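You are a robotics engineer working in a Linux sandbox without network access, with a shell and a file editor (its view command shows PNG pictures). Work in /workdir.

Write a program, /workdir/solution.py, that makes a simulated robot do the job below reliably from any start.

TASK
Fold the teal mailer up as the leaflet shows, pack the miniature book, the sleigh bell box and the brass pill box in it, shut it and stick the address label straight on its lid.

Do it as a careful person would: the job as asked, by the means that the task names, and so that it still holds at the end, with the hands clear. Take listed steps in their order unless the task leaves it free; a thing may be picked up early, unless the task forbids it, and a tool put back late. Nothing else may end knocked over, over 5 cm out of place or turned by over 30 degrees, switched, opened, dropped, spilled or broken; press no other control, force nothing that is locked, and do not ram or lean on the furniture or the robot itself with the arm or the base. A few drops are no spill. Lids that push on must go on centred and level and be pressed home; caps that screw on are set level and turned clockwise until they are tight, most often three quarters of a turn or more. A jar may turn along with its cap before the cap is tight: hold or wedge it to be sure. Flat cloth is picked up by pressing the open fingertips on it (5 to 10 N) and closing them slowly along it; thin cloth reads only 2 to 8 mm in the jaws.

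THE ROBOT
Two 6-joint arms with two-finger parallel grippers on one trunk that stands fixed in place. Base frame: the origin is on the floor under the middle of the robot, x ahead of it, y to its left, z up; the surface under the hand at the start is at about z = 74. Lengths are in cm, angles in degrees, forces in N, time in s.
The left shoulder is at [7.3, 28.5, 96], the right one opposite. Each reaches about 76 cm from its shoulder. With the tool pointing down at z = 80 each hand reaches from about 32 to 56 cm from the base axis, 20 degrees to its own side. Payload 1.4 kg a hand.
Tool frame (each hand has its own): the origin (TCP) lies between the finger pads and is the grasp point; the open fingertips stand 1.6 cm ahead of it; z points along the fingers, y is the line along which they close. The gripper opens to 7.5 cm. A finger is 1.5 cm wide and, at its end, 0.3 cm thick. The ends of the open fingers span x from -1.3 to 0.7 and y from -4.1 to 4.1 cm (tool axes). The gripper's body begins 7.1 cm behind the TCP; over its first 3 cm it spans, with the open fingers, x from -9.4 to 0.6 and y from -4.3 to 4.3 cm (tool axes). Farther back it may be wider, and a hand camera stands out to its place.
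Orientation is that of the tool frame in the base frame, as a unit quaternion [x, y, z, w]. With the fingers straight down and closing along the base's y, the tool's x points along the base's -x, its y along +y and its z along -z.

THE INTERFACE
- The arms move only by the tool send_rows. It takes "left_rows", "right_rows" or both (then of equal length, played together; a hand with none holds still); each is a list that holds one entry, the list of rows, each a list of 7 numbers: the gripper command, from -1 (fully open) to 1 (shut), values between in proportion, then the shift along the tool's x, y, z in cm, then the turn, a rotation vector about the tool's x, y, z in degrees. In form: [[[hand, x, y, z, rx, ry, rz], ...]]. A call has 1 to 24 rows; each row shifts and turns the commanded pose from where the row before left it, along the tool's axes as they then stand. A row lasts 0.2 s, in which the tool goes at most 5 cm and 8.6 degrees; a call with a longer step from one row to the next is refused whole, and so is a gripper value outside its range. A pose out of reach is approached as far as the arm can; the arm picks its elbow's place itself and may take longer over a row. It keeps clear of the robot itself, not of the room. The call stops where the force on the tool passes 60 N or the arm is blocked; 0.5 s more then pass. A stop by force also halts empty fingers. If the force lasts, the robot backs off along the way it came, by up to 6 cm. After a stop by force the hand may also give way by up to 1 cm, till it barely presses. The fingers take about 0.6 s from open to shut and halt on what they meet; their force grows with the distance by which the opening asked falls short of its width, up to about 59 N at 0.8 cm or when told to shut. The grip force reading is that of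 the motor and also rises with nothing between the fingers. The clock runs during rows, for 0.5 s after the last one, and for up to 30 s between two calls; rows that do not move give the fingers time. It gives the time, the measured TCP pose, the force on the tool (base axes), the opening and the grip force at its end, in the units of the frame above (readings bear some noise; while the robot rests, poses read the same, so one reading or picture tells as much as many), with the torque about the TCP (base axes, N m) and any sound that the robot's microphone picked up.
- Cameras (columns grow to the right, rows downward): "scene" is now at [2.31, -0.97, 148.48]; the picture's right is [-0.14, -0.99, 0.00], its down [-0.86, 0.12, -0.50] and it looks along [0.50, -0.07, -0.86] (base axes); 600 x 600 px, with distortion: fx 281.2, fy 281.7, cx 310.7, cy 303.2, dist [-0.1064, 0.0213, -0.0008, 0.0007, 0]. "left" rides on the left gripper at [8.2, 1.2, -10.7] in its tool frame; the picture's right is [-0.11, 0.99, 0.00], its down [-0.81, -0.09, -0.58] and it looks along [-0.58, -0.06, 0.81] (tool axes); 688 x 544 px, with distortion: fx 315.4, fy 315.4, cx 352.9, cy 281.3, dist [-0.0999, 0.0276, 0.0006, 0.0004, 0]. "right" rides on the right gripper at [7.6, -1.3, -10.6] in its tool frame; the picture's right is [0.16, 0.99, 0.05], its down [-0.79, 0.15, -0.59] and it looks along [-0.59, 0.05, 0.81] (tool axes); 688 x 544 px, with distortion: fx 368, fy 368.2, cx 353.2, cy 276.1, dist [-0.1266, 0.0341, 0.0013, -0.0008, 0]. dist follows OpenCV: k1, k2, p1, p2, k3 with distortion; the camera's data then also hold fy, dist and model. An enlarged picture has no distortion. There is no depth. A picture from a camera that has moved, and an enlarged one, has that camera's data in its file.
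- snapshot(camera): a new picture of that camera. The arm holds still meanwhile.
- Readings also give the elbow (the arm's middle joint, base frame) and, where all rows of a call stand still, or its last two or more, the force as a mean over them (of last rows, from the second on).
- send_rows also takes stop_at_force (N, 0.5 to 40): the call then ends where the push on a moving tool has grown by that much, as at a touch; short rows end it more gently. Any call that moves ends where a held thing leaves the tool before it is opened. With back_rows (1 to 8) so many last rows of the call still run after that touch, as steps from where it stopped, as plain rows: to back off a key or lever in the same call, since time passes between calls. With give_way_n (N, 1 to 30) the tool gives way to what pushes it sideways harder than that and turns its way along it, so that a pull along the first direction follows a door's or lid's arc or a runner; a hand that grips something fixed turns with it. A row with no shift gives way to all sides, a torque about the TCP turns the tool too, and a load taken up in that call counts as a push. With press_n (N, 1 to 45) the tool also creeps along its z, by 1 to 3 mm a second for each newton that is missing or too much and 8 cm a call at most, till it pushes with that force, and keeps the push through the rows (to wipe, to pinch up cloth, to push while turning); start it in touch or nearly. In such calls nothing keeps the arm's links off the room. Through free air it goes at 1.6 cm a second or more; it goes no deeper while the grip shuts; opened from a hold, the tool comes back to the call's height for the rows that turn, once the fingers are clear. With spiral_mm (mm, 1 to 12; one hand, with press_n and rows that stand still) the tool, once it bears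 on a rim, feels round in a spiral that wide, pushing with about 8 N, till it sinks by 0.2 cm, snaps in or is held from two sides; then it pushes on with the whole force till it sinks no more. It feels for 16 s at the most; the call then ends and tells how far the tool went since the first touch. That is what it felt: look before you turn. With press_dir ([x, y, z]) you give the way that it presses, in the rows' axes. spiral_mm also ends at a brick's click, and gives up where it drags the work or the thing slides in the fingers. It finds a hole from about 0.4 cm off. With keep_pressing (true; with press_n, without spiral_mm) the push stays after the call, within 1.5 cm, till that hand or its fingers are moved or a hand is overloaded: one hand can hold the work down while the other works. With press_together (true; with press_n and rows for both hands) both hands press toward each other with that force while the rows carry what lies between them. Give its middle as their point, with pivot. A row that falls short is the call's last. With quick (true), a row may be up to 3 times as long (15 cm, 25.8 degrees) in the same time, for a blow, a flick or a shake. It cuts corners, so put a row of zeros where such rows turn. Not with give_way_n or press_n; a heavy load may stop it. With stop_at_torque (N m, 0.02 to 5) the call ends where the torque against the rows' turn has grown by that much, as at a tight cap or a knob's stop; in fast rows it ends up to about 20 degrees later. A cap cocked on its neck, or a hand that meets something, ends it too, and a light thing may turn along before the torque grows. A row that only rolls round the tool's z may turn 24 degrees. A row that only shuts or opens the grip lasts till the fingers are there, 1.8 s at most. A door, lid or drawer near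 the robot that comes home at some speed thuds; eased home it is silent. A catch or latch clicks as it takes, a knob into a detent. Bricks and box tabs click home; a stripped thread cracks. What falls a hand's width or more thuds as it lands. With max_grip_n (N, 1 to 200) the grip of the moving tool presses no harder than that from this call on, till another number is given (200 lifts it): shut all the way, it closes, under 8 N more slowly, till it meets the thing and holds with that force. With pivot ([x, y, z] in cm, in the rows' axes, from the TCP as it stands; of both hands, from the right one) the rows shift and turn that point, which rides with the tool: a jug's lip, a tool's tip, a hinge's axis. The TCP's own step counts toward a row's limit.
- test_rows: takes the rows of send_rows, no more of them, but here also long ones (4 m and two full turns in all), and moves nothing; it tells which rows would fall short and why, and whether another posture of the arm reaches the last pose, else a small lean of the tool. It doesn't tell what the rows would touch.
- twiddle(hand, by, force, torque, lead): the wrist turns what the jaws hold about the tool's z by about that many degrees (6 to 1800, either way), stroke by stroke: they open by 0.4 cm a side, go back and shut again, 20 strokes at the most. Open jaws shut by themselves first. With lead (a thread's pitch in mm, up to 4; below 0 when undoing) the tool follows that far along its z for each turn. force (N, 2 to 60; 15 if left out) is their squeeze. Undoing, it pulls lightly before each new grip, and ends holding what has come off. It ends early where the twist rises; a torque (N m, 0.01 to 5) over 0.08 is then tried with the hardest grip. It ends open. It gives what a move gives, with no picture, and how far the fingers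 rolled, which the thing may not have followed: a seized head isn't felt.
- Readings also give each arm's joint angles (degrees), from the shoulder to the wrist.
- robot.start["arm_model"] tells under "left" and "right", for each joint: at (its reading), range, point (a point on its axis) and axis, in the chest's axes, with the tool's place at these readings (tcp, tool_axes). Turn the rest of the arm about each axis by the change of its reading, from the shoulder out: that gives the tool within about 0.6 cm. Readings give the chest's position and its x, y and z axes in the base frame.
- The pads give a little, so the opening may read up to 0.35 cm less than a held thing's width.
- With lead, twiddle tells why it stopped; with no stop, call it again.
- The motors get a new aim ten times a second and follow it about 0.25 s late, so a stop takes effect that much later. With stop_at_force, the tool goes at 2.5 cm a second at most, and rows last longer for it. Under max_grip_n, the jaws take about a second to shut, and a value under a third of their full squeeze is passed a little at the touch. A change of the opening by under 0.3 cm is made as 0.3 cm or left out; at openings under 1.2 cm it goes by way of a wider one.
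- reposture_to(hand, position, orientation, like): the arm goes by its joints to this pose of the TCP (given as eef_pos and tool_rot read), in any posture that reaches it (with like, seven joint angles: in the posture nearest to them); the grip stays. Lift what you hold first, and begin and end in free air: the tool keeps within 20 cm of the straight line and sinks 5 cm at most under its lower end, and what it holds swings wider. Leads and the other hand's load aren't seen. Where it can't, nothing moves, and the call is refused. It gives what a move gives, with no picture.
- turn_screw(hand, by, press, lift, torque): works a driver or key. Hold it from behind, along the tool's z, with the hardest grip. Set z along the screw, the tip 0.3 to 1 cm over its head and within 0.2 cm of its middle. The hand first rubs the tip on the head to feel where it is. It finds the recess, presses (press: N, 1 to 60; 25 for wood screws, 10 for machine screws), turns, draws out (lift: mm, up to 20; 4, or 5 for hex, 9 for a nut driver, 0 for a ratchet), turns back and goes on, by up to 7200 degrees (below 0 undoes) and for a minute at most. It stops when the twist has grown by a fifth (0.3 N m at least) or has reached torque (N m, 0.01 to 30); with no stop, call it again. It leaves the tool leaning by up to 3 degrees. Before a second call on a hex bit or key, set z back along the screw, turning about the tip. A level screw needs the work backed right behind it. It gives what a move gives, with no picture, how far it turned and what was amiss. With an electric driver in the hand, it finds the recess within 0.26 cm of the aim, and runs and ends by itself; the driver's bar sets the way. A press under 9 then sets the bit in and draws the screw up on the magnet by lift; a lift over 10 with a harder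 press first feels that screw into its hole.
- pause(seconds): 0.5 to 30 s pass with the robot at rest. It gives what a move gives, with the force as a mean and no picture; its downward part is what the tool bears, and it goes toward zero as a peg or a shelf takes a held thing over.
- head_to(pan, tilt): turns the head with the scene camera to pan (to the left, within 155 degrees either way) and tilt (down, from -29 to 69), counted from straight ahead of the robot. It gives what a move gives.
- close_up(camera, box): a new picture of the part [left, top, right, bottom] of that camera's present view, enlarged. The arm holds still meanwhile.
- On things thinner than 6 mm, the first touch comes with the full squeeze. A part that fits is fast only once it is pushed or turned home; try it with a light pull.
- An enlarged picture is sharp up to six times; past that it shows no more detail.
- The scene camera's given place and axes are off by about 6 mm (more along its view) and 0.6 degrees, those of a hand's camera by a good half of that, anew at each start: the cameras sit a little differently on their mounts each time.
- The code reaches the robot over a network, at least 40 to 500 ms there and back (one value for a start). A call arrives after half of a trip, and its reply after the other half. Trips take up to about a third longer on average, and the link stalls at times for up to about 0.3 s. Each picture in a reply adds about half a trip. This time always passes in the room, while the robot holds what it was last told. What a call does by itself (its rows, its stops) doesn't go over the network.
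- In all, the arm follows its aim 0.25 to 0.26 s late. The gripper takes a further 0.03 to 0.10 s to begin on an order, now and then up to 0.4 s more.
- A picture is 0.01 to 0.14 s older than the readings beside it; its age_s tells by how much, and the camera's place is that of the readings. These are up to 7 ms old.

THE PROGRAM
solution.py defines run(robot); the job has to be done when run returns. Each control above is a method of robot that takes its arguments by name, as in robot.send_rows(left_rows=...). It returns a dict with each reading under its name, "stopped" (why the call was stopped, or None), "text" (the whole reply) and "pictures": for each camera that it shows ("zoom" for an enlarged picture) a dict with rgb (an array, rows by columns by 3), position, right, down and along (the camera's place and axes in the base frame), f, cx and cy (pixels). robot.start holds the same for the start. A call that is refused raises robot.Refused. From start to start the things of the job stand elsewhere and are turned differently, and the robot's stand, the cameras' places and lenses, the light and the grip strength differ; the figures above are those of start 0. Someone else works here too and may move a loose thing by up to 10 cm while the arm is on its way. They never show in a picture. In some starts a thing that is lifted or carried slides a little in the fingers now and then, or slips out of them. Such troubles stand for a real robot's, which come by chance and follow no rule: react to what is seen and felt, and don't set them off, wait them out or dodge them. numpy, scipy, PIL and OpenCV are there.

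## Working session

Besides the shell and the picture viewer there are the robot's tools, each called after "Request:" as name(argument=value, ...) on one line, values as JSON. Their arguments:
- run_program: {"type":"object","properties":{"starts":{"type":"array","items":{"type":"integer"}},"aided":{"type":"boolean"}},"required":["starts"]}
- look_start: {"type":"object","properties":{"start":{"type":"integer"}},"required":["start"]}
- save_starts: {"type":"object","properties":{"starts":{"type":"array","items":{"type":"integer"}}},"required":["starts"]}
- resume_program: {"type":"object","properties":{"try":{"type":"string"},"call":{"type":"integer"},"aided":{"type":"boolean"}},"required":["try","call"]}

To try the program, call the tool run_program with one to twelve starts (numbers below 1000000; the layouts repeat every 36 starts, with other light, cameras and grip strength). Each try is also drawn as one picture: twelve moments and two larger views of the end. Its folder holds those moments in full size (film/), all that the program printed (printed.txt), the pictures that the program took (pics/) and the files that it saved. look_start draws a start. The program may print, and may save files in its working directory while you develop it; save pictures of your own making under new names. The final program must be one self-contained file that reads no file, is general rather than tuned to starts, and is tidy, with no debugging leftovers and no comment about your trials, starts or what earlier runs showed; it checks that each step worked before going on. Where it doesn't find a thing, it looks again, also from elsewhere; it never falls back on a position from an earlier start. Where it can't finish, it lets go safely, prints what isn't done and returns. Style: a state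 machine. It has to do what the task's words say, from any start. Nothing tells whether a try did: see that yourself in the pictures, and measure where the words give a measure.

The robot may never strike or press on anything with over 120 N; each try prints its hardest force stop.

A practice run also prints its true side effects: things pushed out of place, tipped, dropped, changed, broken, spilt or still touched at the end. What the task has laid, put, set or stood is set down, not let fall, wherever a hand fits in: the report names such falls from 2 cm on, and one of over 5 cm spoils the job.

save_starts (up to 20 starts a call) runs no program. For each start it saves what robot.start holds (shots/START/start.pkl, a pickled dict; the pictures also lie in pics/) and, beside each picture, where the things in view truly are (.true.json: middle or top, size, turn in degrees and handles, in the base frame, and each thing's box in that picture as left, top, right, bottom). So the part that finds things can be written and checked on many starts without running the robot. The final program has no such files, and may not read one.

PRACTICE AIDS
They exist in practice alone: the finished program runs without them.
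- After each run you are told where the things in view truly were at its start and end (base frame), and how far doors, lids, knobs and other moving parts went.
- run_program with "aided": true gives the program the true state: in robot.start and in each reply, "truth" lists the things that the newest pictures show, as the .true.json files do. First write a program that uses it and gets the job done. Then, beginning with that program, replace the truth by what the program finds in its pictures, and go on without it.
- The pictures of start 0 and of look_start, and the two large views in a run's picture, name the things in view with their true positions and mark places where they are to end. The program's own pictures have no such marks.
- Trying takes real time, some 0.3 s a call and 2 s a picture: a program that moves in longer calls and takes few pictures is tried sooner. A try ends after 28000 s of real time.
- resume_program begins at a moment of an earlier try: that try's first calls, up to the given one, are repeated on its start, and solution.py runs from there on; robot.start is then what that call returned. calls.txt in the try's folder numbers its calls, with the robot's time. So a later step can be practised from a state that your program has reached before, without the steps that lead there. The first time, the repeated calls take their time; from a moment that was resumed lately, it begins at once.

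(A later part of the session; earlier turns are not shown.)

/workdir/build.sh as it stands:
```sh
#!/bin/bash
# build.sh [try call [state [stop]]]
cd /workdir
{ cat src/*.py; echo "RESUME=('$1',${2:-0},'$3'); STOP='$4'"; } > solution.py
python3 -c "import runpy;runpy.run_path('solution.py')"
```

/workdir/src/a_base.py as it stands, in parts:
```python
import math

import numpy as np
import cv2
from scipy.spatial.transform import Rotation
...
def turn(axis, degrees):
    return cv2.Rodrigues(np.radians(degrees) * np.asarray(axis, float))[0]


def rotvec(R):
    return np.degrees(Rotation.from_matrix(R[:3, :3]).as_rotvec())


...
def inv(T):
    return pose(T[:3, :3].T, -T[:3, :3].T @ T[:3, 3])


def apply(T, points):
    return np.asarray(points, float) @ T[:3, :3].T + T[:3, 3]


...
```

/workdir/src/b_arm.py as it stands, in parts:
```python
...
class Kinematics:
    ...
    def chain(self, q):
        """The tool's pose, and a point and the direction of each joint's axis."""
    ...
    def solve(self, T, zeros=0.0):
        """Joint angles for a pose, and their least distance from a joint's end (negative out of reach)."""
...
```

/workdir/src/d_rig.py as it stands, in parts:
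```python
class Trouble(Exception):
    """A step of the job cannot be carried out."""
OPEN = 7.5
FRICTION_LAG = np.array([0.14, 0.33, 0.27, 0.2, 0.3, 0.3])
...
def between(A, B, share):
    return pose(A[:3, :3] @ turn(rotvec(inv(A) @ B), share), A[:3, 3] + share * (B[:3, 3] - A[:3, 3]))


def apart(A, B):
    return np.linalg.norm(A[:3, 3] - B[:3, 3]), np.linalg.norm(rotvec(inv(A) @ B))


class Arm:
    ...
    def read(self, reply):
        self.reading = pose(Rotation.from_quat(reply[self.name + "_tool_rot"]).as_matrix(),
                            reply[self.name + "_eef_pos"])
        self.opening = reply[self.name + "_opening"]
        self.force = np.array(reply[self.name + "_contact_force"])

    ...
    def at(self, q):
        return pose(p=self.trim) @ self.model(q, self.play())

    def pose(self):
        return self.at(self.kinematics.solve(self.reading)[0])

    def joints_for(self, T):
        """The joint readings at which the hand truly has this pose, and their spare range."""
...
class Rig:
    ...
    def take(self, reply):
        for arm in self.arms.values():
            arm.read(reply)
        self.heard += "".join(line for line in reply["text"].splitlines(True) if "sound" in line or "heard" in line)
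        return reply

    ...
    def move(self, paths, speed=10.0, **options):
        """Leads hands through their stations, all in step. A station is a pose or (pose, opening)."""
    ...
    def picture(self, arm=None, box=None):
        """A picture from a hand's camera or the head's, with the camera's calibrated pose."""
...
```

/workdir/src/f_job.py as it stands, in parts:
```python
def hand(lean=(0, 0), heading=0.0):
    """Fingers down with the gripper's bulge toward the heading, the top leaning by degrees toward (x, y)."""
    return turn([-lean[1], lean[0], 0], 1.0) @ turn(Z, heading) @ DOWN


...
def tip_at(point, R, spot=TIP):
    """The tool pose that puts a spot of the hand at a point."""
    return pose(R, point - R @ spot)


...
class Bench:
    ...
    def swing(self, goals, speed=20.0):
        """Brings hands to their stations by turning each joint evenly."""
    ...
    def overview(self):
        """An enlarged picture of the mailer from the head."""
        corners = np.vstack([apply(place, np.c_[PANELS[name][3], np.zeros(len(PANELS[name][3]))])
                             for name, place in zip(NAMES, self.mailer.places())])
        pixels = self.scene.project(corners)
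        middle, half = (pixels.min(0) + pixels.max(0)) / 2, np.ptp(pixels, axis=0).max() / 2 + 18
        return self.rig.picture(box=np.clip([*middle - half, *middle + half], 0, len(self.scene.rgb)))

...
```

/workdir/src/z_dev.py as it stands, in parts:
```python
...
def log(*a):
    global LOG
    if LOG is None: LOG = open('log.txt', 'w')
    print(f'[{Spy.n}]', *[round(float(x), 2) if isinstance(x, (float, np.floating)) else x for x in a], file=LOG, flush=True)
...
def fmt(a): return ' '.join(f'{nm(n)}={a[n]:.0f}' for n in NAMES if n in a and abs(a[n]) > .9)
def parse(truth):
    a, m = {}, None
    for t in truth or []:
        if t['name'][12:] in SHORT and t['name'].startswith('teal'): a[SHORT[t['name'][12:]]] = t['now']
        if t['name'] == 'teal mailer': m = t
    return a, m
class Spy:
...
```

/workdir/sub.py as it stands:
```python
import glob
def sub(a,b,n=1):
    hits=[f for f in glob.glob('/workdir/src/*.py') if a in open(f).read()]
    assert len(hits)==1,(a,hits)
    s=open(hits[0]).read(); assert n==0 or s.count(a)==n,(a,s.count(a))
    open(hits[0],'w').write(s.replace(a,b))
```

```bash
cd /workdir && cat src/c_model.py src/d_rig.py
```

```text
# The mailer's frame: x to its right, y toward the lid, z up from the table under its floor.
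CARD = 0.3
HALF_LONG, HALF_WIDE, HIGH = 9.82, 5.9, 6.31
EAR_X, WING_X, ROLL = 9.49, 8.72, 0.67
LID_Y, TUCK_Y = 12.23, 23.66


def mirrored(points, sx=1, sy=1):
    return [(sx * x, sy * y) for x, y in points]


def cut_pattern():
    """Each panel's parent, a point on its crease, the way it extends, and its outline."""
    def across(points):
        return points + mirrored(points, sx=-1)[::-1]

    def along(points):
        return points + mirrored(points, sy=-1)[::-1]

    top, inner = HALF_LONG + HIGH, HALF_LONG + HIGH + ROLL
    ear = [(EAR_X, 6.3), (14.5, 6.3), (14.9, 6.7), (14.9, 10.4), (12.42, 11.76), (EAR_X, 11.93)]
    wing = [(WING_X, 12.47), (9.55, 12.6), (10.4, 12.97), (11.2, 13.55), (12.1, 14.45), (13.05, 15.7),
            (14.05, 17.27), (14.05, 21.1), (WING_X, 22.95)]
    panels = {
        "floor": (None, (0, 0), Y, across([(HALF_LONG, -HALF_WIDE), (HALF_LONG, HALF_WIDE)])),
        "front": ("floor", (0, -HALF_WIDE), -Y,
                  across([(0.3, -11.1), (0.85, -11.5), (1.05, -12.14), (EAR_X, -12.14), (EAR_X, -HALF_WIDE)])),
        "back": ("floor", (0, HALF_WIDE), Y, across([(EAR_X, HALF_WIDE), (EAR_X, LID_Y)])),
        "lid": ("back", (0, LID_Y), Y, across([(WING_X, LID_Y), (WING_X, TUCK_Y)])),
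        "tuck": ("lid", (0, TUCK_Y), Y,
                 across([(8.22, TUCK_Y), (8.22, 26.95), (8.04, 27.87), (7.52, 28.65), (6.74, 29.17), (5.82, 29.35)])),
    }
    for s in (-1, 1):
        panels["outer", s] = ("floor", (s * HALF_LONG, 0), s * X,
                              mirrored(along([(HALF_LONG, HALF_WIDE), (10.4, 6.05), (top, 6.05)]), s))
        panels["top", s] = (("outer", s), (s * top, 0), s * X, mirrored(along([(top, 5.63), (inner, 5.61)]), s))
        panels["inner", s] = (("top", s), (s * inner, 0), s * X, mirrored(along([(inner, 5.61), (22.8, 5.33)]), s))
        panels["front ear", s] = ("front", (s * EAR_X, 0), s * X, mirrored(ear, s, -1))
        panels["back ear", s] = ("back", (s * EAR_X, 0), s * X, mirrored(ear, s))
        panels["wing", s] = ("lid", (s * WING_X, 0), s * X, mirrored(wing, s))
    return panels


PANELS = cut_pattern()
SLOTS = [mirrored([(8.88, 1.86), (9.36, 1.86), (9.36, 4.33), (8.88, 4.33)], sx, sy)
         for sx in (-1, 1) for sy in (-1, 1)]


def folded(angles):
    """For each panel, the motion that takes it from the flat blank to its folded place."""
    places = {}
    for name, (parent, crease, outward, _) in PANELS.items():
        places[name] = np.eye(4) if parent is None else places[parent] @ about(
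            np.array([*crease, CARD / 2]), (outward[1], -outward[0], 0), angles.get(name, 0.0))
    return places


class Picture:
    """A picture with its camera's lens and pose."""

    def __init__(self, data):
        self.rgb = np.asarray(data["rgb"])
        axes = Rotation.from_matrix(np.array([data["right"], data["down"], data["along"]]).T).as_matrix()
        self.T = pose(axes, data["position"])
        self.focal = np.array([data["f"], data.get("fy", data["f"])])
        self.centre = np.array([data["cx"], data["cy"]])
        self.dist = np.array(data.get("dist", np.zeros(5)), float)

    def pixels(self, points):
        """Pixels of points that are given in the camera's own frame."""
        depth = np.maximum(points[..., 2], 0.05)
        x, y = points[..., 0] / depth, points[..., 1] / depth
        k1, k2, p1, p2, _ = self.dist
        r = np.minimum(x * x + y * y, 4.0)
        gain = 1 + k1 * r + k2 * r * r
        bent = np.stack([x * gain + 2 * p1 * x * y + p2 * (r + 2 * x * x),
                         y * gain + 2 * p2 * x * y + p1 * (r + 2 * y * y)], -1)
        return np.clip(bent * self.focal + self.centre, -2e4, 2e4)

    def project(self, points):
        return self.pixels(apply(inv(self.T), points))

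    def rays(self, pixels):
        flat = (np.asarray(pixels, float).reshape(-1, 1, 2) - self.centre) / self.focal
        flat = cv2.undistortPoints(flat, np.eye(3), self.dist).reshape(-1, 2)
        return np.c_[flat, np.ones(len(flat))] @ self.T[:3, :3].T

    def on_level(self, pixels, z):
        rays = self.rays(pixels)
        return self.T[:3, 3] + rays * ((z - self.T[2, 3]) / rays[:, 2:])

    def shows(self, pixels, margin=2):
        size = np.array(self.rgb.shape[1::-1])
        return ((pixels >= margin) & (pixels <= size - 1 - margin)).all(-1)


def sample(image, pixels):
    pixels = pixels.astype(np.float32)
    return cv2.remap(image, pixels[..., 0], pixels[..., 1], cv2.INTER_LINEAR, borderMode=cv2.BORDER_REPLICATE)


class Trouble(Exception):
    """A step of the job cannot be carried out."""


OPEN = 7.5
FRICTION_LAG = np.array([0.14, 0.33, 0.27, 0.2, 0.3, 0.3])
MID_POSTURE = np.array([0.0, 30.0, 100.0, 35.0, 0.0, 0.0])
# Spreads of an arm's errors: joint zeros, gains and bends, swivel play, link lengths, base, camera aim.
ARM_SPREAD = np.repeat([2.5, 0.25, 0.2, 0.15, 0.23, 0.9, 0.8, 0.3], [6, 6, 6, 1, 4, 3, 3, 3])


def twist(x, centre=np.zeros(3)):
    return pose(p=x[:3]) @ about(centre, x[3:], 1.0)


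def between(A, B, share):
    return pose(A[:3, :3] @ turn(rotvec(inv(A) @ B), share), A[:3, 3] + share * (B[:3, 3] - A[:3, 3]))


def apart(A, B):
    return np.linalg.norm(A[:3, 3] - B[:3, 3]), np.linalg.norm(rotvec(inv(A) @ B))


class Arm:
    """An arm's readings and command, and the calibration that links them to the hand's true pose."""

    def __init__(self, start, name):
        self.name, self.side = name, 1 if name == "right" else -1
        self.kinematics = Kinematics(start, name)
        self.read(start)
        self.command, self.grip = self.reading, self.opening
        self.given_mount = inv(self.reading) @ Picture(start["pictures"][name]).T
        self.camera_at = self.given_mount[:3, 3]
        self.errors, self.lead = np.zeros(len(ARM_SPREAD)), np.zeros(6)
        self.trim, self.sightings = np.zeros(3), []
        self.aim = self.pose()

    def read(self, reply):
        self.reading = pose(Rotation.from_quat(reply[self.name + "_tool_rot"]).as_matrix(),
                            reply[self.name + "_eef_pos"])
        self.opening = reply[self.name + "_opening"]
        self.force = np.array(reply[self.name + "_contact_force"])

    def mount(self):
        return pose(self.given_mount[:3, :3] @ turn(self.errors[29:], 1.0), self.camera_at)

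    def model(self, q, play, slopes=False):
        """The true tool pose at these joint readings, and if asked how it changes with the errors."""
        e = self.errors
        swing = (q - MID_POSTURE - [35 * self.side, 0, 0, 0, 0, 0]) / [50, 50, 50, 50, 50, 80]
        T, points, axes = self.kinematics.chain(
            q + e[:6] + e[6:12] * swing + e[12:18] * swing ** 2 + np.eye(6)[0] * e[18] * play)
        links = np.diff(points[:5], axis=0) / self.kinematics.lengths[:, None]
        T = twist(e[23:29], points[0]) @ pose(p=e[19:23] @ links) @ T
        if not slopes:
            return T
        camera = T @ self.mount()
        joints = np.c_[np.radians(np.cross(axes, camera[:3, 3] - points)), axes]
        base = np.c_[np.radians(np.cross(np.eye(3), camera[:3, 3] - points[0])), np.eye(3)]
        return T, np.vstack([joints, joints * swing[:, None], joints * swing[:, None] ** 2, joints[0] * play,
                             np.c_[links, 0 * links], np.eye(6)[:3], base,
                             np.c_[np.zeros((3, 3)), camera[:3, :3].T]]).T

    def play(self):
        return self.lead[0] / FRICTION_LAG[0]

    def at(self, q):
        return pose(p=self.trim) @ self.model(q, self.play())

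    def pose(self):
        return self.at(self.kinematics.solve(self.reading)[0])

    def joints_for(self, T):
        """The joint readings at which the hand truly has this pose, and their spare range."""
        T = pose(p=-self.trim) @ T
        q, spare = self.kinematics.solve(T)
        for _ in range(3):
            q, spare = self.kinematics.solve(self.kinematics.chain(q + self.errors[:6])[0]
                                             @ inv(self.model(q, self.play())) @ T, self.errors[:6])
        return q, spare

    def calibrate(self):
        """Fits the errors to the camera poses that were measured against the mailer."""
        for _ in range(5):
            H, g = np.diag(ARM_SPREAD ** -2.0), -self.errors / ARM_SPREAD ** 2
            for q, play, seen, spread in self.sightings:
                T, J = self.model(q, play, slopes=True)
                camera = T @ self.mount()
                miss = np.r_[seen[:3, 3] - camera[:3, 3], rotvec(seen @ inv(camera))]
                weight = np.linalg.inv(spread + 0.08 ** 2 * np.eye(6))
                H, g = H + J.T @ weight @ J, g + J.T @ weight @ miss
            self.errors = self.errors + np.linalg.solve(H, g)


class Rig:
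    """Moves the hands along paths of true poses and takes pictures."""

    def __init__(self, robot):
        self.robot = robot
        self.left, self.right = (Arm(robot.start, name) for name in HANDS)
        self.arms = {-1: self.left, 1: self.right}
        self.scene_mount = np.eye(4)
        self.heard = ""

    def take(self, reply):
        for arm in self.arms.values():
            arm.read(reply)
        self.heard += "".join(line for line in reply["text"].splitlines(True) if "sound" in line or "heard" in line)
        return reply

    def wait(self, seconds=0.5):
        self.take(self.robot.pause(seconds=seconds))

    def move(self, paths, speed=10.0, **options):
        """Leads hands through their stations, all in step. A station is a pose or (pose, opening)."""
        tracks = {arm: [(arm.aim, arm.grip)] for arm in paths}
        for stations in zip(*paths.values()):
            legs = {}
            for arm, station in zip(paths, stations):
                start, grip = tracks[arm][-1]
                legs[arm] = (start, grip, *(station if isinstance(station, tuple) else (station, grip)))
            rows = max(max(np.divide(apart(A, B), (0.2 * speed, min(7.0, 2.5 + 0.5 * speed))))
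                       for A, _, B, _ in legs.values())
            rows = max(1, math.ceil(rows - 0.02))
            for arm, (A, a, B, b) in legs.items():
                tracks[arm] += [(between(A, B, k / rows), a + (b - a) * k / rows) for k in range(1, rows + 1)]
        return self.follow({arm: track[1:] for arm, track in tracks.items()}, options)

    def follow(self, tracks, options):
        joints = {arm: [arm.joints_for(T) for T, _ in [(arm.aim, 0)] + track] for arm, track in tracks.items()}
        for arm, postures in joints.items():
            worst = min(postures[1:], key=lambda posture: posture[1])
            if worst[1] < 0.5:
                raise Trouble(f"the {arm.name} hand cannot reach along its path (joints {worst[0].round()})")
        for first in range(0, len(next(iter(tracks.values()))), 24):
            rows = {}
            for arm, track in tracks.items():
                rows[arm.name + "_rows"] = [[self.row(arm, *track[k], joints[arm][k][0], joints[arm][k + 1][0])
                                             for k in range(first, min(first + 24, len(track)))]]
            reply = self.take(self.robot.send_rows(**rows, **options))
            if reply["stopped"] or "out of reach" in reply["text"]:
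                for arm in tracks:
                    arm.command, arm.aim = arm.reading, arm.pose()
                raise Trouble(f"a move was cut short ({reply['stopped']})")
        return reply

    @staticmethod
    def row(arm, aim, grip, before, after):
        """The row for one step; each joint's command leads by what its friction holds it back."""
        arm.lead = np.clip(arm.lead + after - before, -FRICTION_LAG, FRICTION_LAG)
        command = arm.kinematics.chain(after + arm.lead)[0]
        step = inv(arm.command) @ command
        shift, spin = step[:3, 3], rotvec(step)
        share = 1 / max(1.0, np.linalg.norm(shift) / 4.9, np.linalg.norm(spin) / 8.5)
        arm.command, arm.aim, arm.grip = arm.command @ pose(turn(spin, share), shift * share), aim, grip
        return [float(v) for v in (np.clip(1 - 2 * grip / OPEN, -1, 1), *shift * share, *spin * share)]

    def picture(self, arm=None, box=None):
        """A picture from a hand's camera or the head's, with the camera's calibrated pose."""
        name = arm.name if arm else "scene"
        if box is None:
            picture = Picture(self.robot.snapshot(camera=name)["pictures"][name])
        else:
            picture = Picture(self.robot.close_up(camera=name, box=[int(v) for v in box])["pictures"]["zoom"])
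        picture.arm = arm
        if arm:
            arm.reading = picture.T @ inv(arm.given_mount)
            picture.T = arm.pose() @ arm.mount()
        else:
            picture.T = picture.T @ self.scene_mount
        return picture
```

```bash
cd /workdir && cat src/e_vision.py src/f_job.py src/y_try.py src/z_dev.py
```

```text
NAMES = list(PANELS)
PATTERN_SCALE, PATTERN_CORNER = 20, np.array([-24.0, -13.0])


def pattern_map():
    """The flat blank as a raster that holds each spot's panel number."""
    raster = np.full((44 * PATTERN_SCALE, 48 * PATTERN_SCALE), -1, np.int16)
    for k, outline in [*enumerate(panel[3] for panel in PANELS.values()), *((-1, slot) for slot in SLOTS)]:
        cv2.fillPoly(raster, [np.round((outline - PATTERN_CORNER) * PATTERN_SCALE).astype(np.int32)], k)
    return raster


PATTERN = pattern_map()


def panel_at(points):
    cells = np.round((np.clip(points[..., :2], -99, 99) - PATTERN_CORNER) * PATTERN_SCALE).astype(int)
    return PATTERN[np.clip(cells[..., 1], 0, len(PATTERN) - 1), np.clip(cells[..., 0], 0, PATTERN.shape[1] - 1)]


def edge_samples():
    """Points along every panel's rim: place, outward direction, panel, and the panel beyond it or -1."""
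    rows = []
    for k, outline, sense in ([(k, panel[3], 1) for k, panel in enumerate(PANELS.values())]
                              + [(0, slot, -1) for slot in SLOTS]):
        outline = np.array(outline, float)
        sense *= np.sign(cv2.contourArea(outline.astype(np.float32), True))
        for a, b in zip(outline, np.roll(outline, -1, 0)):
            count = max(1, int(np.linalg.norm(b - a) / 0.45))
            outward = sense * unit([b[1] - a[1], a[0] - b[0]])
            rows += [[*(a + (b - a) * (i + 0.5) / count), CARD / 2, *outward, 0, k] for i in range(count)]
    rows = np.array(rows)
    return rows[:, :3], rows[:, 3:6], rows[:, 6].astype(int), panel_at(rows[:, :3] + 0.12 * rows[:, 3:6])


RIM, RIM_OUT, RIM_PANEL, RIM_BEYOND = edge_samples()


def carried_by(name):
    """Which panels turn along with this one."""
    def hangs_on(other):
        return other is not None and (other == name or hangs_on(PANELS[other][0]))
    return np.array([hangs_on(other) for other in NAMES])


def teal_of(picture):
    """How teal each pixel is: in grey levels, and as a share of its brightness."""
    if not hasattr(picture, "teal"):
        image = cv2.GaussianBlur(picture.rgb.astype(np.float32), (0, 0), 0.7)
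        red, green, blue = image.transpose(2, 0, 1)
        level = (green + blue) / 2 - red
        share = (level - np.maximum(np.abs(green - blue) - 0.6 * level, 0)) / ((green + blue) / 2 + 8)
        picture.teal = np.dstack([level, share, red])
    return picture.teal


class Mailer:
    """Where the mailer lies and how far each crease is folded."""

    def __init__(self, T):
        self.T, self.angles = T, {name: 0.0 for name in NAMES[1:]}

    def places(self, **changes):
        return np.array([self.T @ place for place in folded({**self.angles, **changes}).values()])

    def place(self, name, angles=None):
        return self.T @ folded({**self.angles, **(angles or {})})[name]


def first_hit(places, eye, points):
    """The share of the way from the eye to each point at which a panel is met first."""
    nearest = np.full(len(points), np.inf)
    for k, place in enumerate(places):
        back = inv(place)
        start, ends = apply(back, eye), apply(back, points)
        for face in (0.0, CARD):
            share = (face - start[2]) / (ends[:, 2] - start[2] + 1e-9)
            hit = (panel_at(start + share[:, None] * (ends - start)) == k) & (share > 0)
            nearest = np.where(hit, np.minimum(nearest, share), nearest)
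    return nearest


def visible_rim(picture, places):
    """The rim points at which teal should end in a picture: places, panels, pixels and outward normals."""
    eye, R = picture.T[:3, 3], places[RIM_PANEL, :3, :3]
    points = np.einsum("nij,nj->ni", R, RIM) + places[RIM_PANEL, :3, 3]
    outward, normal = np.einsum("nij,nj->ni", R, RIM_OUT), R[:, :, 2]
    distance = np.linalg.norm(eye - points, axis=1)
    view = (eye - points) / distance[:, None]
    facing = (view * normal).sum(1)
    across = np.cross(np.cross(normal, outward), view)
    across *= (np.sign((across * outward).sum(1)) / (np.linalg.norm(across, axis=1) + 1e-9))[:, None]
    cut = RIM_BEYOND < 0
    points = points + CARD / 2 * np.where(cut[:, None], np.sign(facing)[:, None] * normal, across)
    pixels = picture.project(points)
    normals = picture.project(points + 0.02 * across) - pixels
    along = picture.project(points + 0.02 * np.cross(normal, outward)) - pixels
    along /= np.linalg.norm(along, axis=1, keepdims=True) + 1e-9
    normals -= along * (normals * along).sum(1, keepdims=True)
    normals /= np.linalg.norm(normals, axis=1, keepdims=True) + 1e-9
    open_beyond = np.isinf(first_hit(places, eye, points + 0.2 * across))
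    cut_shows = cut & ((view * outward).sum(1) * CARD * picture.focal[0] / distance > 2.0)
    keep = ((first_hit(places, eye, points) > 1 - 0.6 / distance) & (open_beyond | cut_shows)
            & (np.abs(facing) > 0.12) & picture.shows(pixels, 4) & (-view @ picture.T[:3, 2] > 0.3))
    return points[keep], RIM_PANEL[keep], pixels[keep], normals[keep]


def find_edges(picture, pixels, normals, reach):
    """How far along each normal the teal ends, within a reach in pixels, and whether it does."""
    steps = np.arange(-int(reach.max()) - 4, int(reach.max()) + 4.1, 0.5)
    spots = pixels[:, None] + steps[None, :, None] * normals[:, None]
    level, share, _ = sample(teal_of(picture), spots).transpose(2, 0, 1)
    inside = picture.shows(spots, 1)
    steps, drop = steps[5:-5], level[:, 3:-7] - level[:, 7:-3]
    fits = ((share[:, :-10] > 0.2) & (level[:, 8:-2] < 0.62 * level[:, :-10]) & inside[:, :-10] & inside[:, 10:]
            & (np.abs(steps) <= reach[:, None]) & (drop >= np.roll(drop, 1, 1)) & (drop >= np.roll(drop, -1, 1)))
    merit = fits * drop / (np.abs(level[:, :-10]) + 10) * np.exp(-0.5 * (steps / reach[:, None]) ** 2)
    rows, best = np.arange(len(pixels)), np.clip(merit.argmax(1), 1, len(steps) - 2)
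    before, peak, after = (drop[rows, best + k] for k in (-1, 0, 1))
    nudge = 0.25 * (before - after) / np.minimum(before - 2 * peak + after, -1e-3)
    return steps[best] + np.clip(nudge, -0.5, 0.5), merit[rows, best] > 0.12


def fit_mailer(mailer, pictures, slide, creases, cameras, reaches):
    """Fits the model's rim to the pictures, changing the mailer and the pictures' camera poses.

    slide, creases and cameras give how far the mailer's place (cm), its angles (degrees, by name) and each
    camera (cm, degrees) may be off; reaches are the search widths of the rounds, in cm. Returns for each
    panel how many rim points were expected and how many matched, and the covariance of the unknowns.
    """
    spread = np.r_[slide, slide, 5 * slide, list(creases.values()), np.repeat(np.ravel(cameras), 3)] + 1e-4
    total, first_camera = np.zeros(len(spread)), 3 + len(creases)
    for reach in reaches:
        places, blocks, misses, scales, panels = mailer.places(), [], [], [], []
        expected = np.zeros(len(NAMES))
        for k, picture in enumerate(pictures):
            points, panel, pixels, normals = visible_rim(picture, places)
            expected += np.bincount(panel, minlength=len(NAMES))
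            if not len(points):
                continue
            width = np.clip(reach * picture.focal[0] / np.linalg.norm(points - picture.T[:3, 3], axis=1), 2.5, 70)
            miss, found = find_edges(picture, pixels, normals, width)
            slope = np.stack([((picture.project(points + 0.01 * e) - pixels) * normals).sum(1) * 100
                              for e in np.eye(3)], 1)

            def turning(centre):
                return np.radians(np.cross(points - centre, slope))

            J = np.zeros((len(points), len(spread)))
            J[:, :2], J[:, 2] = slope[:, :2], turning(mailer.T[:3, 3])[:, 2]
            for j, name in enumerate(creases):
                _, crease, outward, _ = PANELS[name]
                place = places[NAMES.index(name)]
                axis = place[:3, :3] @ [outward[1], -outward[0], 0]
                J[:, 3 + j] = turning(apply(place, [*crease, CARD / 2])) @ axis * carried_by(name)[panel]
            J[:, first_camera + 6 * k:][:, :6] = -np.c_[slope, turning(picture.T[:3, 3])]
            blocks.append(J[found])
            misses.append(miss[found])
            scales.append(width[found] / 4)
            panels.append(panel[found])
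        if not blocks:
            return expected, 0 * expected, np.diag(spread ** 2)
        J, miss, scale, panel = (np.concatenate(part) for part in (blocks, misses, scales, panels))
        step = np.zeros(len(spread))
        for widen in (3.0, 2.0, 1.4, 1.0, 1.0, 1.0):
            weight = 0.3 / ((widen * scale) ** 2 + (miss - J @ step) ** 2)
            H = J.T @ (weight[:, None] * J) + np.diag(spread ** -2.0)
            step = np.linalg.solve(H, J.T @ (weight * miss) - total / spread ** 2)
        total += step
        mailer.T = twist([*step[:2], 0, 0, 0, step[2]], mailer.T[:3, 3]) @ mailer.T
        for name, change in zip(creases, step[3:]):
            mailer.angles[name] += change
        for picture, change in zip(pictures, step[first_camera:].reshape(-1, 6)):
            picture.T = twist(change, picture.T[:3, 3]) @ picture.T
    matched = np.bincount(panel[np.abs(miss - J @ step) < 1.6 * scale], minlength=len(NAMES))
    return expected, matched, np.linalg.inv(H)


def table_grid(z, step=0.5):
    xs, ys = np.meshgrid(np.arange(0, 100, step), np.arange(-75, 75, step), indexing="ij")
    return np.dstack([xs, ys, np.full_like(xs, z)])


def search_blank(picture, table):
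    """The flat blank's rough pose, and the share of it that shows as teal."""
    grid = table_grid(table)
    pixels = picture.project(grid)
    teal = ((sample(teal_of(picture), pixels)[..., 1] > 0.22) & picture.shows(pixels)).astype(np.float32)
    spots = np.dstack(np.meshgrid(*[np.arange(-31, 31.1, 0.5)] * 2, indexing="ij"))
    best = (0.0, np.eye(4))
    for yaw in range(0, 360, 4):
        shape = (panel_at(spots @ turn(Z, yaw)[:2, :2]) >= 0).astype(np.float32)
        _, cover, _, (column, row) = cv2.minMaxLoc(
            cv2.filter2D(teal, -1, shape / shape.sum(), borderType=cv2.BORDER_CONSTANT))
        if cover > best[0]:
            best = (cover, pose(turn(Z, yaw), grid[row, column]))
    return best[::-1]


TIP_CORNER = np.array([0.62, 3.88, 1.6])


def sight_fingertips(arm, pictures):
    """The camera's place on the hand, from the open fingertips' dark outlines against the table."""
    lens, rays = pictures[0], []
    grey = np.percentile([picture.rgb[..., 1] for picture in pictures], 70, axis=0).astype(np.float32)
    for side in (-1, 1):
        corner = TIP_CORNER * [1, side, 1]
        tip, root = lens.pixels(apply(inv(arm.mount()), [corner, corner + [0.1, 0.1 * side, -1.6]]))
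        along, steps = unit(root - tip), np.arange(-36, 36, 0.25)
        spots = tip + steps[:, None, None] * along + steps[None, :, None] * [along[1], -along[0]]
        patch = sample(grey, spots)
        dark = patch < (np.median(patch[:40]) + np.percentile(patch[-20:], 10)) / 2
        _, parts = cv2.connectedComponents(dark.astype(np.uint8))
        finger = parts == np.bincount(parts[-1][dark[-1]], minlength=1).argmax()
        row = finger.any(1).argmax()
        if not 0 < row < len(steps) - 30:
            raise Trouble(f"the {arm.name} fingertips do not show in their camera")
        ray = lens.rays(spots[row, int(np.flatnonzero(finger[row + 6]).mean())])[0]
        rays.append(unit(arm.mount()[:3, :3] @ lens.T[:3, :3].T @ ray))
    depths = np.linalg.lstsq(np.c_[-rays[0], rays[1]], 2 * TIP_CORNER * Y, rcond=None)[0]
    return TIP_CORNER * [1, 0, 1] - depths @ rays / 2


def hand(lean=(0, 0), heading=0.0):
    """Fingers down with the gripper's bulge toward the heading, the top leaning by degrees toward (x, y)."""
    return turn([-lean[1], lean[0], 0], 1.0) @ turn(Z, heading) @ DOWN


TIP = np.array([0.0, 0.0, 1.6])


def tip_at(point, R, spot=TIP):
    """The tool pose that puts a spot of the hand at a point."""
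    return pose(R, point - R @ spot)


def polar(size, degrees):
    return size * np.array([math.cos(math.radians(degrees)), math.sin(math.radians(degrees))])


class Bench:
    """What the robot knows of its work, and the moves and looks that all steps share."""

    def __init__(self, robot):
        self.rig = Rig(robot)
        self.arms = self.rig.arms
        self.mailer = None

    def swing(self, goals, speed=20.0):
        """Brings hands to their stations by turning each joint evenly."""
        ways, rows = {}, 1
        for arm, goal in goals.items():
            T, grip = goal if isinstance(goal, tuple) else (goal, arm.grip)
            start, (end, spare) = arm.joints_for(arm.aim)[0], arm.joints_for(T)
            if spare < 0.5:
                raise Trouble(f"the {arm.name} hand cannot reach its station (joints {end.round()})")
            ways[arm] = (start, end, grip)
            marks = [arm.at(q) for q in np.linspace(start, end, 6)]
            for A, B in zip(marks, marks[1:]):
                rows = max(rows, math.ceil(5 * max(np.divide(apart(A, B), (0.2 * speed, 7.6)))))
        self.rig.follow({arm: [(arm.at(q), grip) for q in np.linspace(start, end, rows + 1)[1:]]
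                         for arm, (start, end, grip) in ways.items()}, {})

    def rest(self, arm):
        return pose(hand((-15, 0)), (32, -36 * arm.side, 100))

    def overview(self):
        """An enlarged picture of the mailer from the head."""
        corners = np.vstack([apply(place, np.c_[PANELS[name][3], np.zeros(len(PANELS[name][3]))])
                             for name, place in zip(NAMES, self.mailer.places())])
        pixels = self.scene.project(corners)
        middle, half = (pixels.min(0) + pixels.max(0)) / 2, np.ptp(pixels, axis=0).max() / 2 + 18
        return self.rig.picture(box=np.clip([*middle - half, *middle + half], 0, len(self.scene.rgb)))

    def find_blank(self):
        self.swing({arm: (self.rest(arm), OPEN) for arm in self.arms.values()})
        for pan, tilt in ((0, 62), (20, 55), (-20, 55)):
            self.rig.take(self.rig.robot.head_to(pan=pan, tilt=tilt))
            self.scene = self.rig.picture()
            T, cover = search_blank(self.scene, 74.0)
            if cover > 0.55:
                break
        else:
            raise Trouble("the flat mailer is not to be seen")
        self.mailer = Mailer(T)
        view = self.overview()
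        given = view.T
        fit_mailer(self.mailer, [view], 3.0, {}, [(1.5, 0.7)], (2.5, 1.5, 0.8, 0.4, 0.2))
        shift = pose(p=given[:3, 3] - view.T[:3, 3])
        self.mailer.T = shift @ self.mailer.T
        self.rig.scene_mount = inv(given) @ shift @ view.T
        self.scene.T = self.scene.T @ self.rig.scene_mount
        return "calibrate"

    def calibrate(self):
        """Looks at the blank from many poses with each hand and fits the arms' errors."""
        for arm in self.arms.values():
            s, pictures = arm.side, []
            middle = apply(self.mailer.T, (0, 5, 0))
            for (x, y, z), lean, heading in (((0, 0, 14), (-10, 5), 20), ((-6, 6, 10), (0, 0), -20),
                                             ((-9, 10, 8), (-20, 20), -50), ((6, 10, 7), (-5, -10), 0),
                                             ((12, 0, 12), (-25, 10), 30), ((3, -7, 6), (-10, 25), 60),
                                             ((-5, -6, 10), (10, 20), 95), ((-12, 0, 6), (-25, 0), 120),
                                             ((-6, 8, 6), (15, 10), 80), ((-10, 3, 7), (0, 35), 10)):
                goal = pose(hand((lean[0], -s * lean[1]), s * heading), middle + [x, -s * y, z])
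                self.swing({arm: (self.within_reach(arm, goal), OPEN)})
                self.rig.wait()
                picture = self.rig.picture(arm)
                pictures.append(picture)
                reaches = (4.0, 3.0, 2.0) * (len(arm.sightings) < 2) + (1.5, 0.8, 0.4, 0.2, 0.2)
                expected, matched, spread = fit_mailer(self.mailer, [picture], 0.0, {}, [(2.0, 5.0)], reaches)
                if matched.sum() > 90:
                    arm.sightings.append((arm.kinematics.solve(arm.reading)[0], arm.play(), picture.T, spread[3:, 3:]))
                    log(arm.name, int(expected.sum()), matched.sum(), 'miss', picture.T[:3, 3] - (arm.pose() @ arm.mount())[:3, 3])
                    arm.calibrate()
            if len(arm.sightings) < 5:
                raise Trouble(f"the {arm.name} hand's camera does not find the mailer")
            for _ in range(3):
                arm.camera_at = sight_fingertips(arm, pictures)
                arm.calibrate()
            log(arm.camera_at - arm.given_mount[:3, 3], arm.errors)
            self.swing({arm: self.rest(arm)})
        return "try1"

    @staticmethod
    def within_reach(arm, T, spot=TIP, spare=6.0):
        """The pose, leaned toward the shoulder about a spot of the hand as far as the joints need."""
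        point = apply(T, spot)
        axis = unit(np.cross(point - arm.kinematics.base, Z))
        options = [about(point, axis, lean) @ T for lean in range(0, 60, 2)]
        return next((option for option in options if arm.joints_for(option)[1] >= spare), T)


class Job(Bench):
    def peek(self, tag, *arms):
        for a in arms: self.rig.picture(a)
        self.overview(); a, m = parse(Spy.truth)
        log(tag, fmt(a), m and (m['centre'], m['yaw'], m['tilt']), *[x for a in self.arms.values() for x in ('|', apply(inv(self.mailer.T) @ a.pose(), TIP), self.mailer.T[:3, :3].T @ (a.aim[:3, 3] - a.pose()[:3, 3]))])
    def try1(self):
        M = self.mailer.T; L, R = self.rig.left, self.rig.right
        self.peek('start'); log(M[:3, 3], rotvec(M))
        Rl = hand((-25, 0), 90); Rr = hand((0, -25), 180)
        self.swing({L: (M @ tip_at((-7, -1, 6), Rl), 0), R: (M @ tip_at((5, -14, 6), Rr), 0)})
        self.rig.move({L: [M @ tip_at((-7, -1, -1), Rl)], R: [M @ tip_at((5, -14, -1), Rr)]}, 4)
        self.peek('touch', L, R)
        self.rig.move({L: [M @ tip_at((-7, -1, -3), Rl)], R: [M @ tip_at((5, -14, -.2), Rr)]}, 4)
        return 'try2'
    def try2(self):
        M = self.mailer.T; L, R = self.rig.left, self.rig.right
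        Rr = hand((0, -25), 180)
        for v, z in ((-12, -.1), (-11.5, 0), (-11.5, 1), (-11.3, 2), (-10, 3), (-7, 3), (-12, 3), (-5, 3), (-12, 3)):
            self.rig.move({R: [M @ tip_at((5, v, z), Rr)]}, 3)
            self.peek((v, z), R)
    def stiff(self):
        M = self.mailer.T; R = self.rig.right; rows=[]
        for lean,head in (((0,0),130),((25,0),90),((0,-25),180)):
            Rr = hand(lean, head)
            self.swing({R: (M @ tip_at((18, -9, 3), Rr), 0)})
            for p in ((0,0,0),(0,0,-1),(0,0,-2),(0,0,-3),(1.5,0,-3),(-1.5,0,-3),(0,1.5,-3),(0,-1.5,-3),(0,0,-2),(0,0,-1),(0,0,3)):
                r=self.rig.move({R: [M @ tip_at(np.add(p,(18,-9,0)), Rr)]*8}, 4)
                q=R.kinematics.solve(R.reading)[0]; qc=R.kinematics.solve(R.command)[0]; T,P,A=R.kinematics.chain(q)
                F=np.array(r['right_contact_force']); tau=(np.cross(T[:3,3]-P,F)/100*A).sum(1)+A@r['right_moment']
                log(p,qc-q,-tau,F,apply(inv(M)@R.pose(),TIP)); rows.append((qc-q,-tau))
        d,t=np.array(rows).transpose(1,0,2); log('K',np.degrees((d*t).sum(0)/(d*d).sum(0)))


import pickle, traceback, time, glob
np.set_printoptions(precision=2, suppress=True, linewidth=220)
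LOG = None
def log(*a):
    global LOG
    if LOG is None: LOG = open('log.txt', 'w')
    print(f'[{Spy.n}]', *[round(float(x), 2) if isinstance(x, (float, np.floating)) else x for x in a], file=LOG, flush=True)
SHORT = {'front wall': 'front', 'back wall': 'back', 'lid': 'lid', 'tuck flap': 'tuck'}
for _w, _s in (('left', -1), ('right', 1)):
    SHORT.update({f'{_w} outer wall': ('outer', _s), f'{_w} wall top': ('top', _s), f'{_w} inner wall': ('inner', _s), f'{_w} front ear': ('front ear', _s), f'{_w} back ear': ('back ear', _s), f'{_w} lid wing': ('wing', _s)})
def nm(n): return n if isinstance(n, str) else {'outer': 'O', 'top': 'T', 'inner': 'I', 'front ear': 'FE', 'back ear': 'BE', 'wing': 'W'}[n[0]] + 'l r'[n[1] + 1]
def fmt(a): return ' '.join(f'{nm(n)}={a[n]:.0f}' for n in NAMES if n in a and abs(a[n]) > .9)
def parse(truth):
    a, m = {}, None
    for t in truth or []:
        if t['name'][12:] in SHORT and t['name'].startswith('teal'): a[SHORT[t['name'][12:]]] = t['now']
        if t['name'] == 'teal mailer': m = t
    return a, m
class Spy:
    n = 0; truth = None
    def __init__(s, robot): s.r = robot; s.start = robot.start; s.Refused = robot.Refused
    def __getattr__(s, name):
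        def f(**k):
            r = getattr(s.r, name)(**k); Spy.n += 1
            if r['pictures']:
                Spy.truth = r.get('truth')
            extra = [l for l in r['text'].splitlines() if not l.startswith(('left_', 'right_', 'clock', 'chest', 'head pan', 'left joints allow', 'right joints allow'))]
            if extra and not r['pictures']: log('TEXT', extra)
            return r
        return f
_pic = Rig.picture
def _picture(self, arm=None, box=None):
    p = _pic(self, arm, box); tag = f'p{Spy.n:03d}_{arm.name[0] if arm else "s"}'
    cv2.imwrite(tag + '.jpg', p.rgb[..., ::-1], [cv2.IMWRITE_JPEG_QUALITY, 97, cv2.IMWRITE_JPEG_SAMPLING_FACTOR, cv2.IMWRITE_JPEG_SAMPLING_FACTOR_444])
    m = JOB.mailer
    pickle.dump(dict(T=p.T, focal=p.focal, centre=p.centre, dist=p.dist, truth=Spy.truth, M=m and (m.T, dict(m.angles)), hands={a.side: (a.pose(), a.opening) for a in self.arms.values()}), open(tag + '.pk', 'wb'))
    return p
Rig.picture = _picture
def plain(o):
    if type(o).__module__ == Arm.__module__ and not isinstance(o, type): return {'__c': type(o).__name__, **{k: plain(v) for k, v in vars(o).items() if k not in ('robot', 'teal', 'arm', 'arms')}}
    return o
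def unplain(d):
    if isinstance(d, dict) and '__c' in d:
        o = object.__new__(globals()[d['__c']]); vars(o).update({k: unplain(v) for k, v in d.items() if k != '__c'}); return o
    return d
def restore(path, robot):
    state, d = pickle.load(open(path, 'rb')); job = unplain(d)
    job.arms = job.rig.arms = {-1: job.rig.left, 1: job.rig.right}; job.rig.robot = robot
    return state, job
def run(robot):
    global JOB
    robot = Spy(robot)
    if robot.start.get('clock', 1) > 0:
        state, job = restore(f'/workdir/runs/{RESUME[0]}/ck{RESUME[1]:03d}.pkl', robot); Spy.n = RESUME[1]; state = RESUME[2] or state
    else:
        state, job = 'find_blank', Job(robot)
    JOB = job
    try:
        while state and state != STOP:
            log('STATE', state, 'cpu', time.process_time())
            state = getattr(job, state)()
            job.rig.wait()
            pickle.dump((state, plain(job)), open(f'ck{Spy.n:03d}.pkl', 'wb'))
        log('END', state)
    except Exception:
        log('\n'.join(l for l in traceback.format_exc().splitlines() if l.strip(' ~^'))[-700:])
```

View /workdir/start0/pics/000_scene.png

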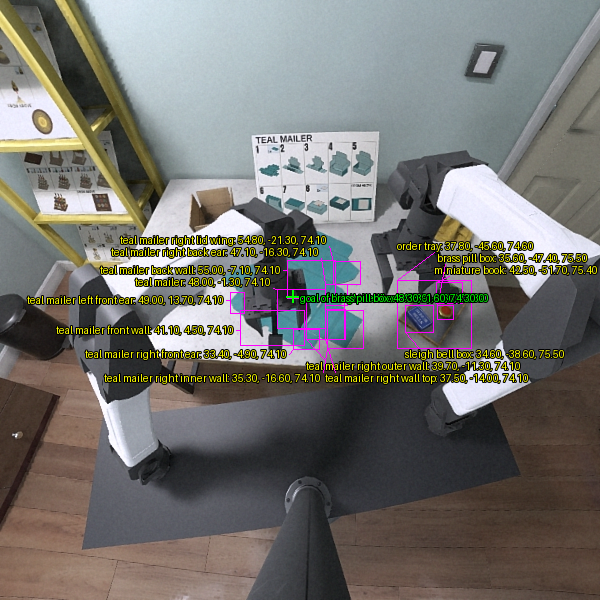

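```bash
cd /workdir && ls pics runs shots/15 shots/15/pics && python3 -c "
import json
d=json.load(open('shots/15/pics/000_scene.true.json'))
for t in (d if isinstance(d,list) else d.get('things',d)): print(t)
" | cut -c1-420
```

```text
pics:
m.png
m2.png

runs:
002_start2
004_start3
005_start3
005_start39
005_start75
006_start15
006_start29
007_start15
007_start29
008_start35
009_start15
010_start15
011_start15
012_start15

shots/15:
pics
start.pkl

shots/15/pics:
000_left.json
000_left.png
000_left.true.json
000_right.json
000_right.png
000_right.true.json
000_scene.json
000_scene.png
000_scene.true.json
{'name': 'teal mailer', 'centre': [42.3, 0.6, 74.4], 'size': [19.6, 11.8, 0.3], 'yaw': -102.0, 'tilt': 0, 'foot_top_z': [74.2, 74.5], 'box': [239, 219, 320, 268]}
{'name': 'miniature book', 'centre': [30.2, -32.8, 75.7], 'size': [5.0, 6.9, 1.7], 'yaw': 15.0, 'tilt': 0, 'foot_top_z': [74.9, 76.6], 'box': [397, 264, 432, 291]}
{'name': 'teal mailer inside', 'top': [42.7, 0.6, 74.5], 'size': [15.2, 9.1], 'yaw': -102.0}
{'name': 'sleigh bell box', 'centre': [31.5, -45.4, 75.8], 'size': [7.9, 5.1, 1.9], 'yaw': -6.0, 'tilt': 0, 'foot_top_z': [74.9, 76.7], 'box': [448, 255, 475, 287]}
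{'name': 'brass pill box', 'centre': [34.5, -39.5, 75.7], 'size': [4.5, 4.5, 1.7], 'yaw': -63.0, 'tilt': 0, 'foot_top_z': [74.9, 76.5], 'box': [427, 252, 446, 270]}
{'name': 'address label', 'centre': [44.6, 35.9, 81.7], 'size': [10.0, 9.2, 0.0], 'yaw': -89.0, 'tilt': 0, 'foot_top_z': [81.7, 81.8], 'box': [117, 211, 161, 244]}
{'name': 'order tray', 'centre': [32.0, -39.6, 74.9], 'size': [14.0, 23.8, 1.3], 'yaw': -169.0, 'tilt': 0, 'foot_top_z': [74.2, 75.5], 'box': [385, 241, 490, 308]}
{'name': 'teal mailer right inner wall', 'centre': [38.1, -18.8, 74.4], 'handles': [[37.6, -21.1, 74.4]], 'moves': 'turns', 'axis': [-0.98, 0.21, 0.0], 'pivot': [38.8, -15.8, 74.4], 'now': 0.0, 'shut_open': [90.0, 0.0], 'box': [341, 234, 368, 274]}
{'name': 'label feeder', 'centre': [48.3, 35.9, 78.0], 'size': [12.0, 11.8, 7.5], 'yaw': -89.0, 'tilt': 0, 'foot_top_z': [74.2, 81.7], 'box': [116, 195, 175, 247]}
{'name': 'teal mailer right wall top', 'centre': [38.8, -15.5, 74.4], 'moves': 'turns', 'axis': [-0.98, 0.21, 0.0], 'pivot': [38.9, -15.1, 74.4], 'now': 0.0, 'shut_open': [90.0, 0.0], 'box': [338, 234, 345, 272]}
{'name': 'teal mailer right front ear', 'centre': [31.0, -9.3, 74.4], 'handles': [[31.0, -11.4, 74.4]], 'moves': 'turns', 'axis': [-0.98, 0.21, 0.0], 'pivot': [31.4, -6.7, 74.4], 'now': -0.0, 'shut_open': [90.0, 0.0], 'box': [309, 269, 332, 291]}
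{'name': 'teal mailer right outer wall', 'centre': [39.6, -12.1, 74.4], 'moves': 'turns', 'axis': [-0.98, 0.21, 0.0], 'pivot': [40.2, -9.0, 74.4], 'now': -0.0, 'shut_open': [90.0, 0.0], 'box': [313, 229, 343, 273]}
{'name': 'teal mailer left inner wall', 'centre': [46.5, 20.1, 74.4], 'handles': [[47.0, 22.4, 74.4]], 'moves': 'turns', 'axis': [0.98, -0.21, 0.0], 'pivot': [45.9, 17.1, 74.4], 'now': 0.0, 'shut_open': [90.0, 0.0], 'box': [192, 215, 224, 252]}
{'name': 'teal mailer right back ear', 'centre': [48.5, -13.1, 74.4], 'handles': [[47.7, -15.0, 74.4]], 'moves': 'turns', 'axis': [-0.98, 0.21, 0.0], 'pivot': [49.2, -10.6, 74.4], 'now': 0.0, 'shut_open': [90.0, 0.0], 'box': [319, 210, 340, 231]}
{'name': 'teal mailer left front ear', 'centre': [36.2, 14.4, 74.4], 'handles': [[37.0, 16.3, 74.4]], 'moves': 'turns', 'axis': [0.98, -0.21, 0.0], 'pivot': [35.4, 11.9, 74.4], 'now': -0.0, 'shut_open': [90.0, 0.0], 'box': [215, 256, 240, 278]}
{'name': 'mailing carton left flap', 'centre': [62.1, 33.3, 83.6], 'handles': [[62.0, 33.6, 86.1]], 'moves': 'turns', 'axis': [-0.79, -0.62, 0.0], 'pivot': [62.4, 33.0, 80.5], 'now': 7.0, 'shut_open': [-90.0, 60.0], 'box': [139, 146, 172, 186]}
```

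```bash
cd /workdir && cat > /tmp/e.py <<'EOF'
from sub import sub
sub('''import math

''','''import math
from collections import namedtuple

''')
sub('''MID_POSTURE =''','''JOINT_STIFFNESS = np.array([78.0, 78.0, 78.0, 11.0, 11.0, 11.0])
TIP = np.array([0.1, 0.0, 1.4])
MID_POSTURE =''')
sub('''TIP = np.array([0.0, 0.0, 1.6])


''','')
sub('''class Arm:
''','''# A hand's pose, its opening (None keeps it) and the force in newtons that its fingertips exert there.
Station = namedtuple("Station", "pose opening push", defaults=(None, (0.0, 0.0, 0.0)))


class Arm:
''')
sub('''        self.aim = self.pose()

''','''        self.aim, self.push = self.pose(), np.zeros(3)

''')
s=open('src/d_rig.py').read()
a=s.index('    def move(self'); b=s.index('    def picture(self')
s=s[:a]+'''    def move(self, paths, speed=10.0, **options):
        """Leads hands through their stations or plain poses, all in step."""
        tracks = {arm: [Station(arm.aim, arm.grip, arm.push)] for arm in paths}
        for stations in zip(*paths.values()):
            legs = {}
            for arm, station in zip(paths, stations):
                start, (T, opening, push) = tracks[arm][-1], station if isinstance(station, tuple) else Station(station)
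                legs[arm] = (start, Station(T, start.opening if opening is None else opening, np.array(push, float)))
            rows = max(max(np.divide((*apart(a.pose, b.pose), np.linalg.norm(a.push - b.push)),
                                     (0.2 * speed, min(7.0, 2.5 + 0.5 * speed), 2.5))) for a, b in legs.values())
            rows = max(1, math.ceil(rows - 0.02))
            for arm, (a, b) in legs.items():
                tracks[arm] += [Station(between(a.pose, b.pose, share), a.opening + share * (b.opening - a.opening),
                                        a.push + share * (b.push - a.push)) for share in np.arange(1, rows + 1) / rows]
        return self.follow({arm: track[1:] for arm, track in tracks.items()}, options)

    def follow(self, tracks, options):
        joints = {arm: [arm.joints_for(T) for T, _, _ in [Station(arm.aim)] + track] for arm, track in tracks.items()}
        for arm, postures in joints.items():
            worst = min(postures[1:], key=lambda posture: posture[1])
            if worst[1] < 0.5:
                raise Trouble(f"the {arm.name} hand cannot reach along its path (joints {worst[0].round()})")
        for first in range(0, len(next(iter(tracks.values()))), 24):
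            rows = {}
            for arm, track in tracks.items():
                rows[arm.name + "_rows"] = [[self.row(arm, track[k], joints[arm][k][0], joints[arm][k + 1][0])
                                             for k in range(first, min(first + 24, len(track)))]]
            reply = self.take(self.robot.send_rows(**rows, **options))
            if reply["stopped"] or "out of reach" in reply["text"]:
                for arm in tracks:
                    arm.command, arm.aim, arm.push = arm.reading, arm.pose(), np.zeros(3)
                raise Trouble(f"a move was cut short ({reply['stopped']})")
        return reply

    @staticmethod
    def row(arm, station, before, after):
        """The row for one step; each joint's command leads by what friction and the push hold it back."""
        arm.aim, arm.grip, arm.push = station
        arm.lead = np.clip(arm.lead + after - before, -FRICTION_LAG, FRICTION_LAG)
        command = arm.kinematics.chain(after + arm.lead + arm.give(after) @ arm.push)[0]
        step = inv(arm.command) @ command
        shift, spin = step[:3, 3], rotvec(step)
        share = 1 / max(1.0, np.linalg.norm(shift) / 4.9, np.linalg.norm(spin) / 8.5)
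        arm.command = arm.command @ pose(turn(spin, share), shift * share)
        return [float(v) for v in (np.clip(1 - 2 * arm.grip / OPEN, -1, 1), *shift * share, *spin * share)]

'''+s[b:]
open('src/d_rig.py','w').write(s)
sub('''    def calibrate(self):
        """Fits the errors''','''    def give(self, q):
        """By how many degrees each joint yields to a newton at the fingertips, along each axis."""
        T, points, axes = self.kinematics.chain(q)
        return np.degrees(np.cross(axes, apply(T, TIP) - points) / 100 / JOINT_STIFFNESS[:, None])

    def pushing(self):
        """The force that the fingertips exert, from how far the joints lag behind their command."""
        q, wanted = (self.kinematics.solve(T)[0] for T in (self.reading, self.command))
        return np.linalg.lstsq(self.give(q), wanted - self.lead - q, rcond=None)[0]

    def calibrate(self):
        """Fits the errors''')
sub('''            T, grip = goal if isinstance(goal, tuple) else (goal, arm.grip)''','''            T, grip = goal[:2] if isinstance(goal, tuple) else (goal, arm.grip)''')
sub('''[(arm.at(q), grip) for q''','''[Station(arm.at(q), grip, np.zeros(3)) for q''')
EOF
python3 /tmp/e.py 2>&1 || (cp /tmp/e.py e.py; python3 e.py)
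cat > src/y_try.py <<'EOF'


class Job(Bench):
    def peek(self, tag, *arms):
        for a in arms: self.rig.picture(a)
        self.overview(); a, m = parse(Spy.truth)
        log(tag, fmt(a), m and (m['centre'], m['yaw'], m['tilt']), *[x for a in self.arms.values() for x in ('|', apply(inv(self.mailer.T) @ a.pose(), TIP), (self.mailer.T[:3, :3].T @ a.pushing()).round(1))])
    def st(self, p, R, opening=None, push=(0, 0, 0), spot=TIP):
        M = self.mailer.T
        return Station(M @ tip_at(p, R, spot), opening, M[:3, :3] @ push)
    def try1(self):
        L, R = self.rig.left, self.rig.right; st = self.st
        Rl = hand((-25, 0), 90); Rr = hand((0, -25), 180)
        self.swing({L: st((-2, 1, 6), Rl, 0), R: st((3, -14, 6), Rr, 0)})
        self.rig.move({L: [st((-2, 1, .3), Rl), st((-2, 1, .3), Rl, push=(0, 0, -12))], R: [st((3, -13, 0.3), Rr)] * 2}, 4)
        self.rig.move({R: [st((-2, -13, 0.3), Rr), st((-2, -13, 0.0), Rr, push=(0, 0, -1))]}, 4)
        self.peek('touch', L, R)
        for p, f in (((-12.3, 0.0), (1, -.5)), ((-12.3, 0.0), (3, 0)), ((-12.3, 0.5), (3, 1)), ((-12.2, 1.5), (3, 1)), ((-11.5, 3), (2, 0)), ((-9, 4), (0, 0)),((-6, 4), (0, 0))):
            self.rig.move({R: [st((-2, *p), Rr, push=(0, *f))]}, 3)
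            self.peek((p, f), R)
        return 'try2'
    def try2(self):
        L, R = self.rig.left, self.rig.right; st = self.st
        Rr = hand((0, -25), 180)
        for p in ((-12, 4), ):
            self.rig.move({R: [st((-2, *p), Rr)]}, 3)
            self.peek(p, R)
EOF
./build.sh 010_start15 68 try1
```

```text
(no output)
```

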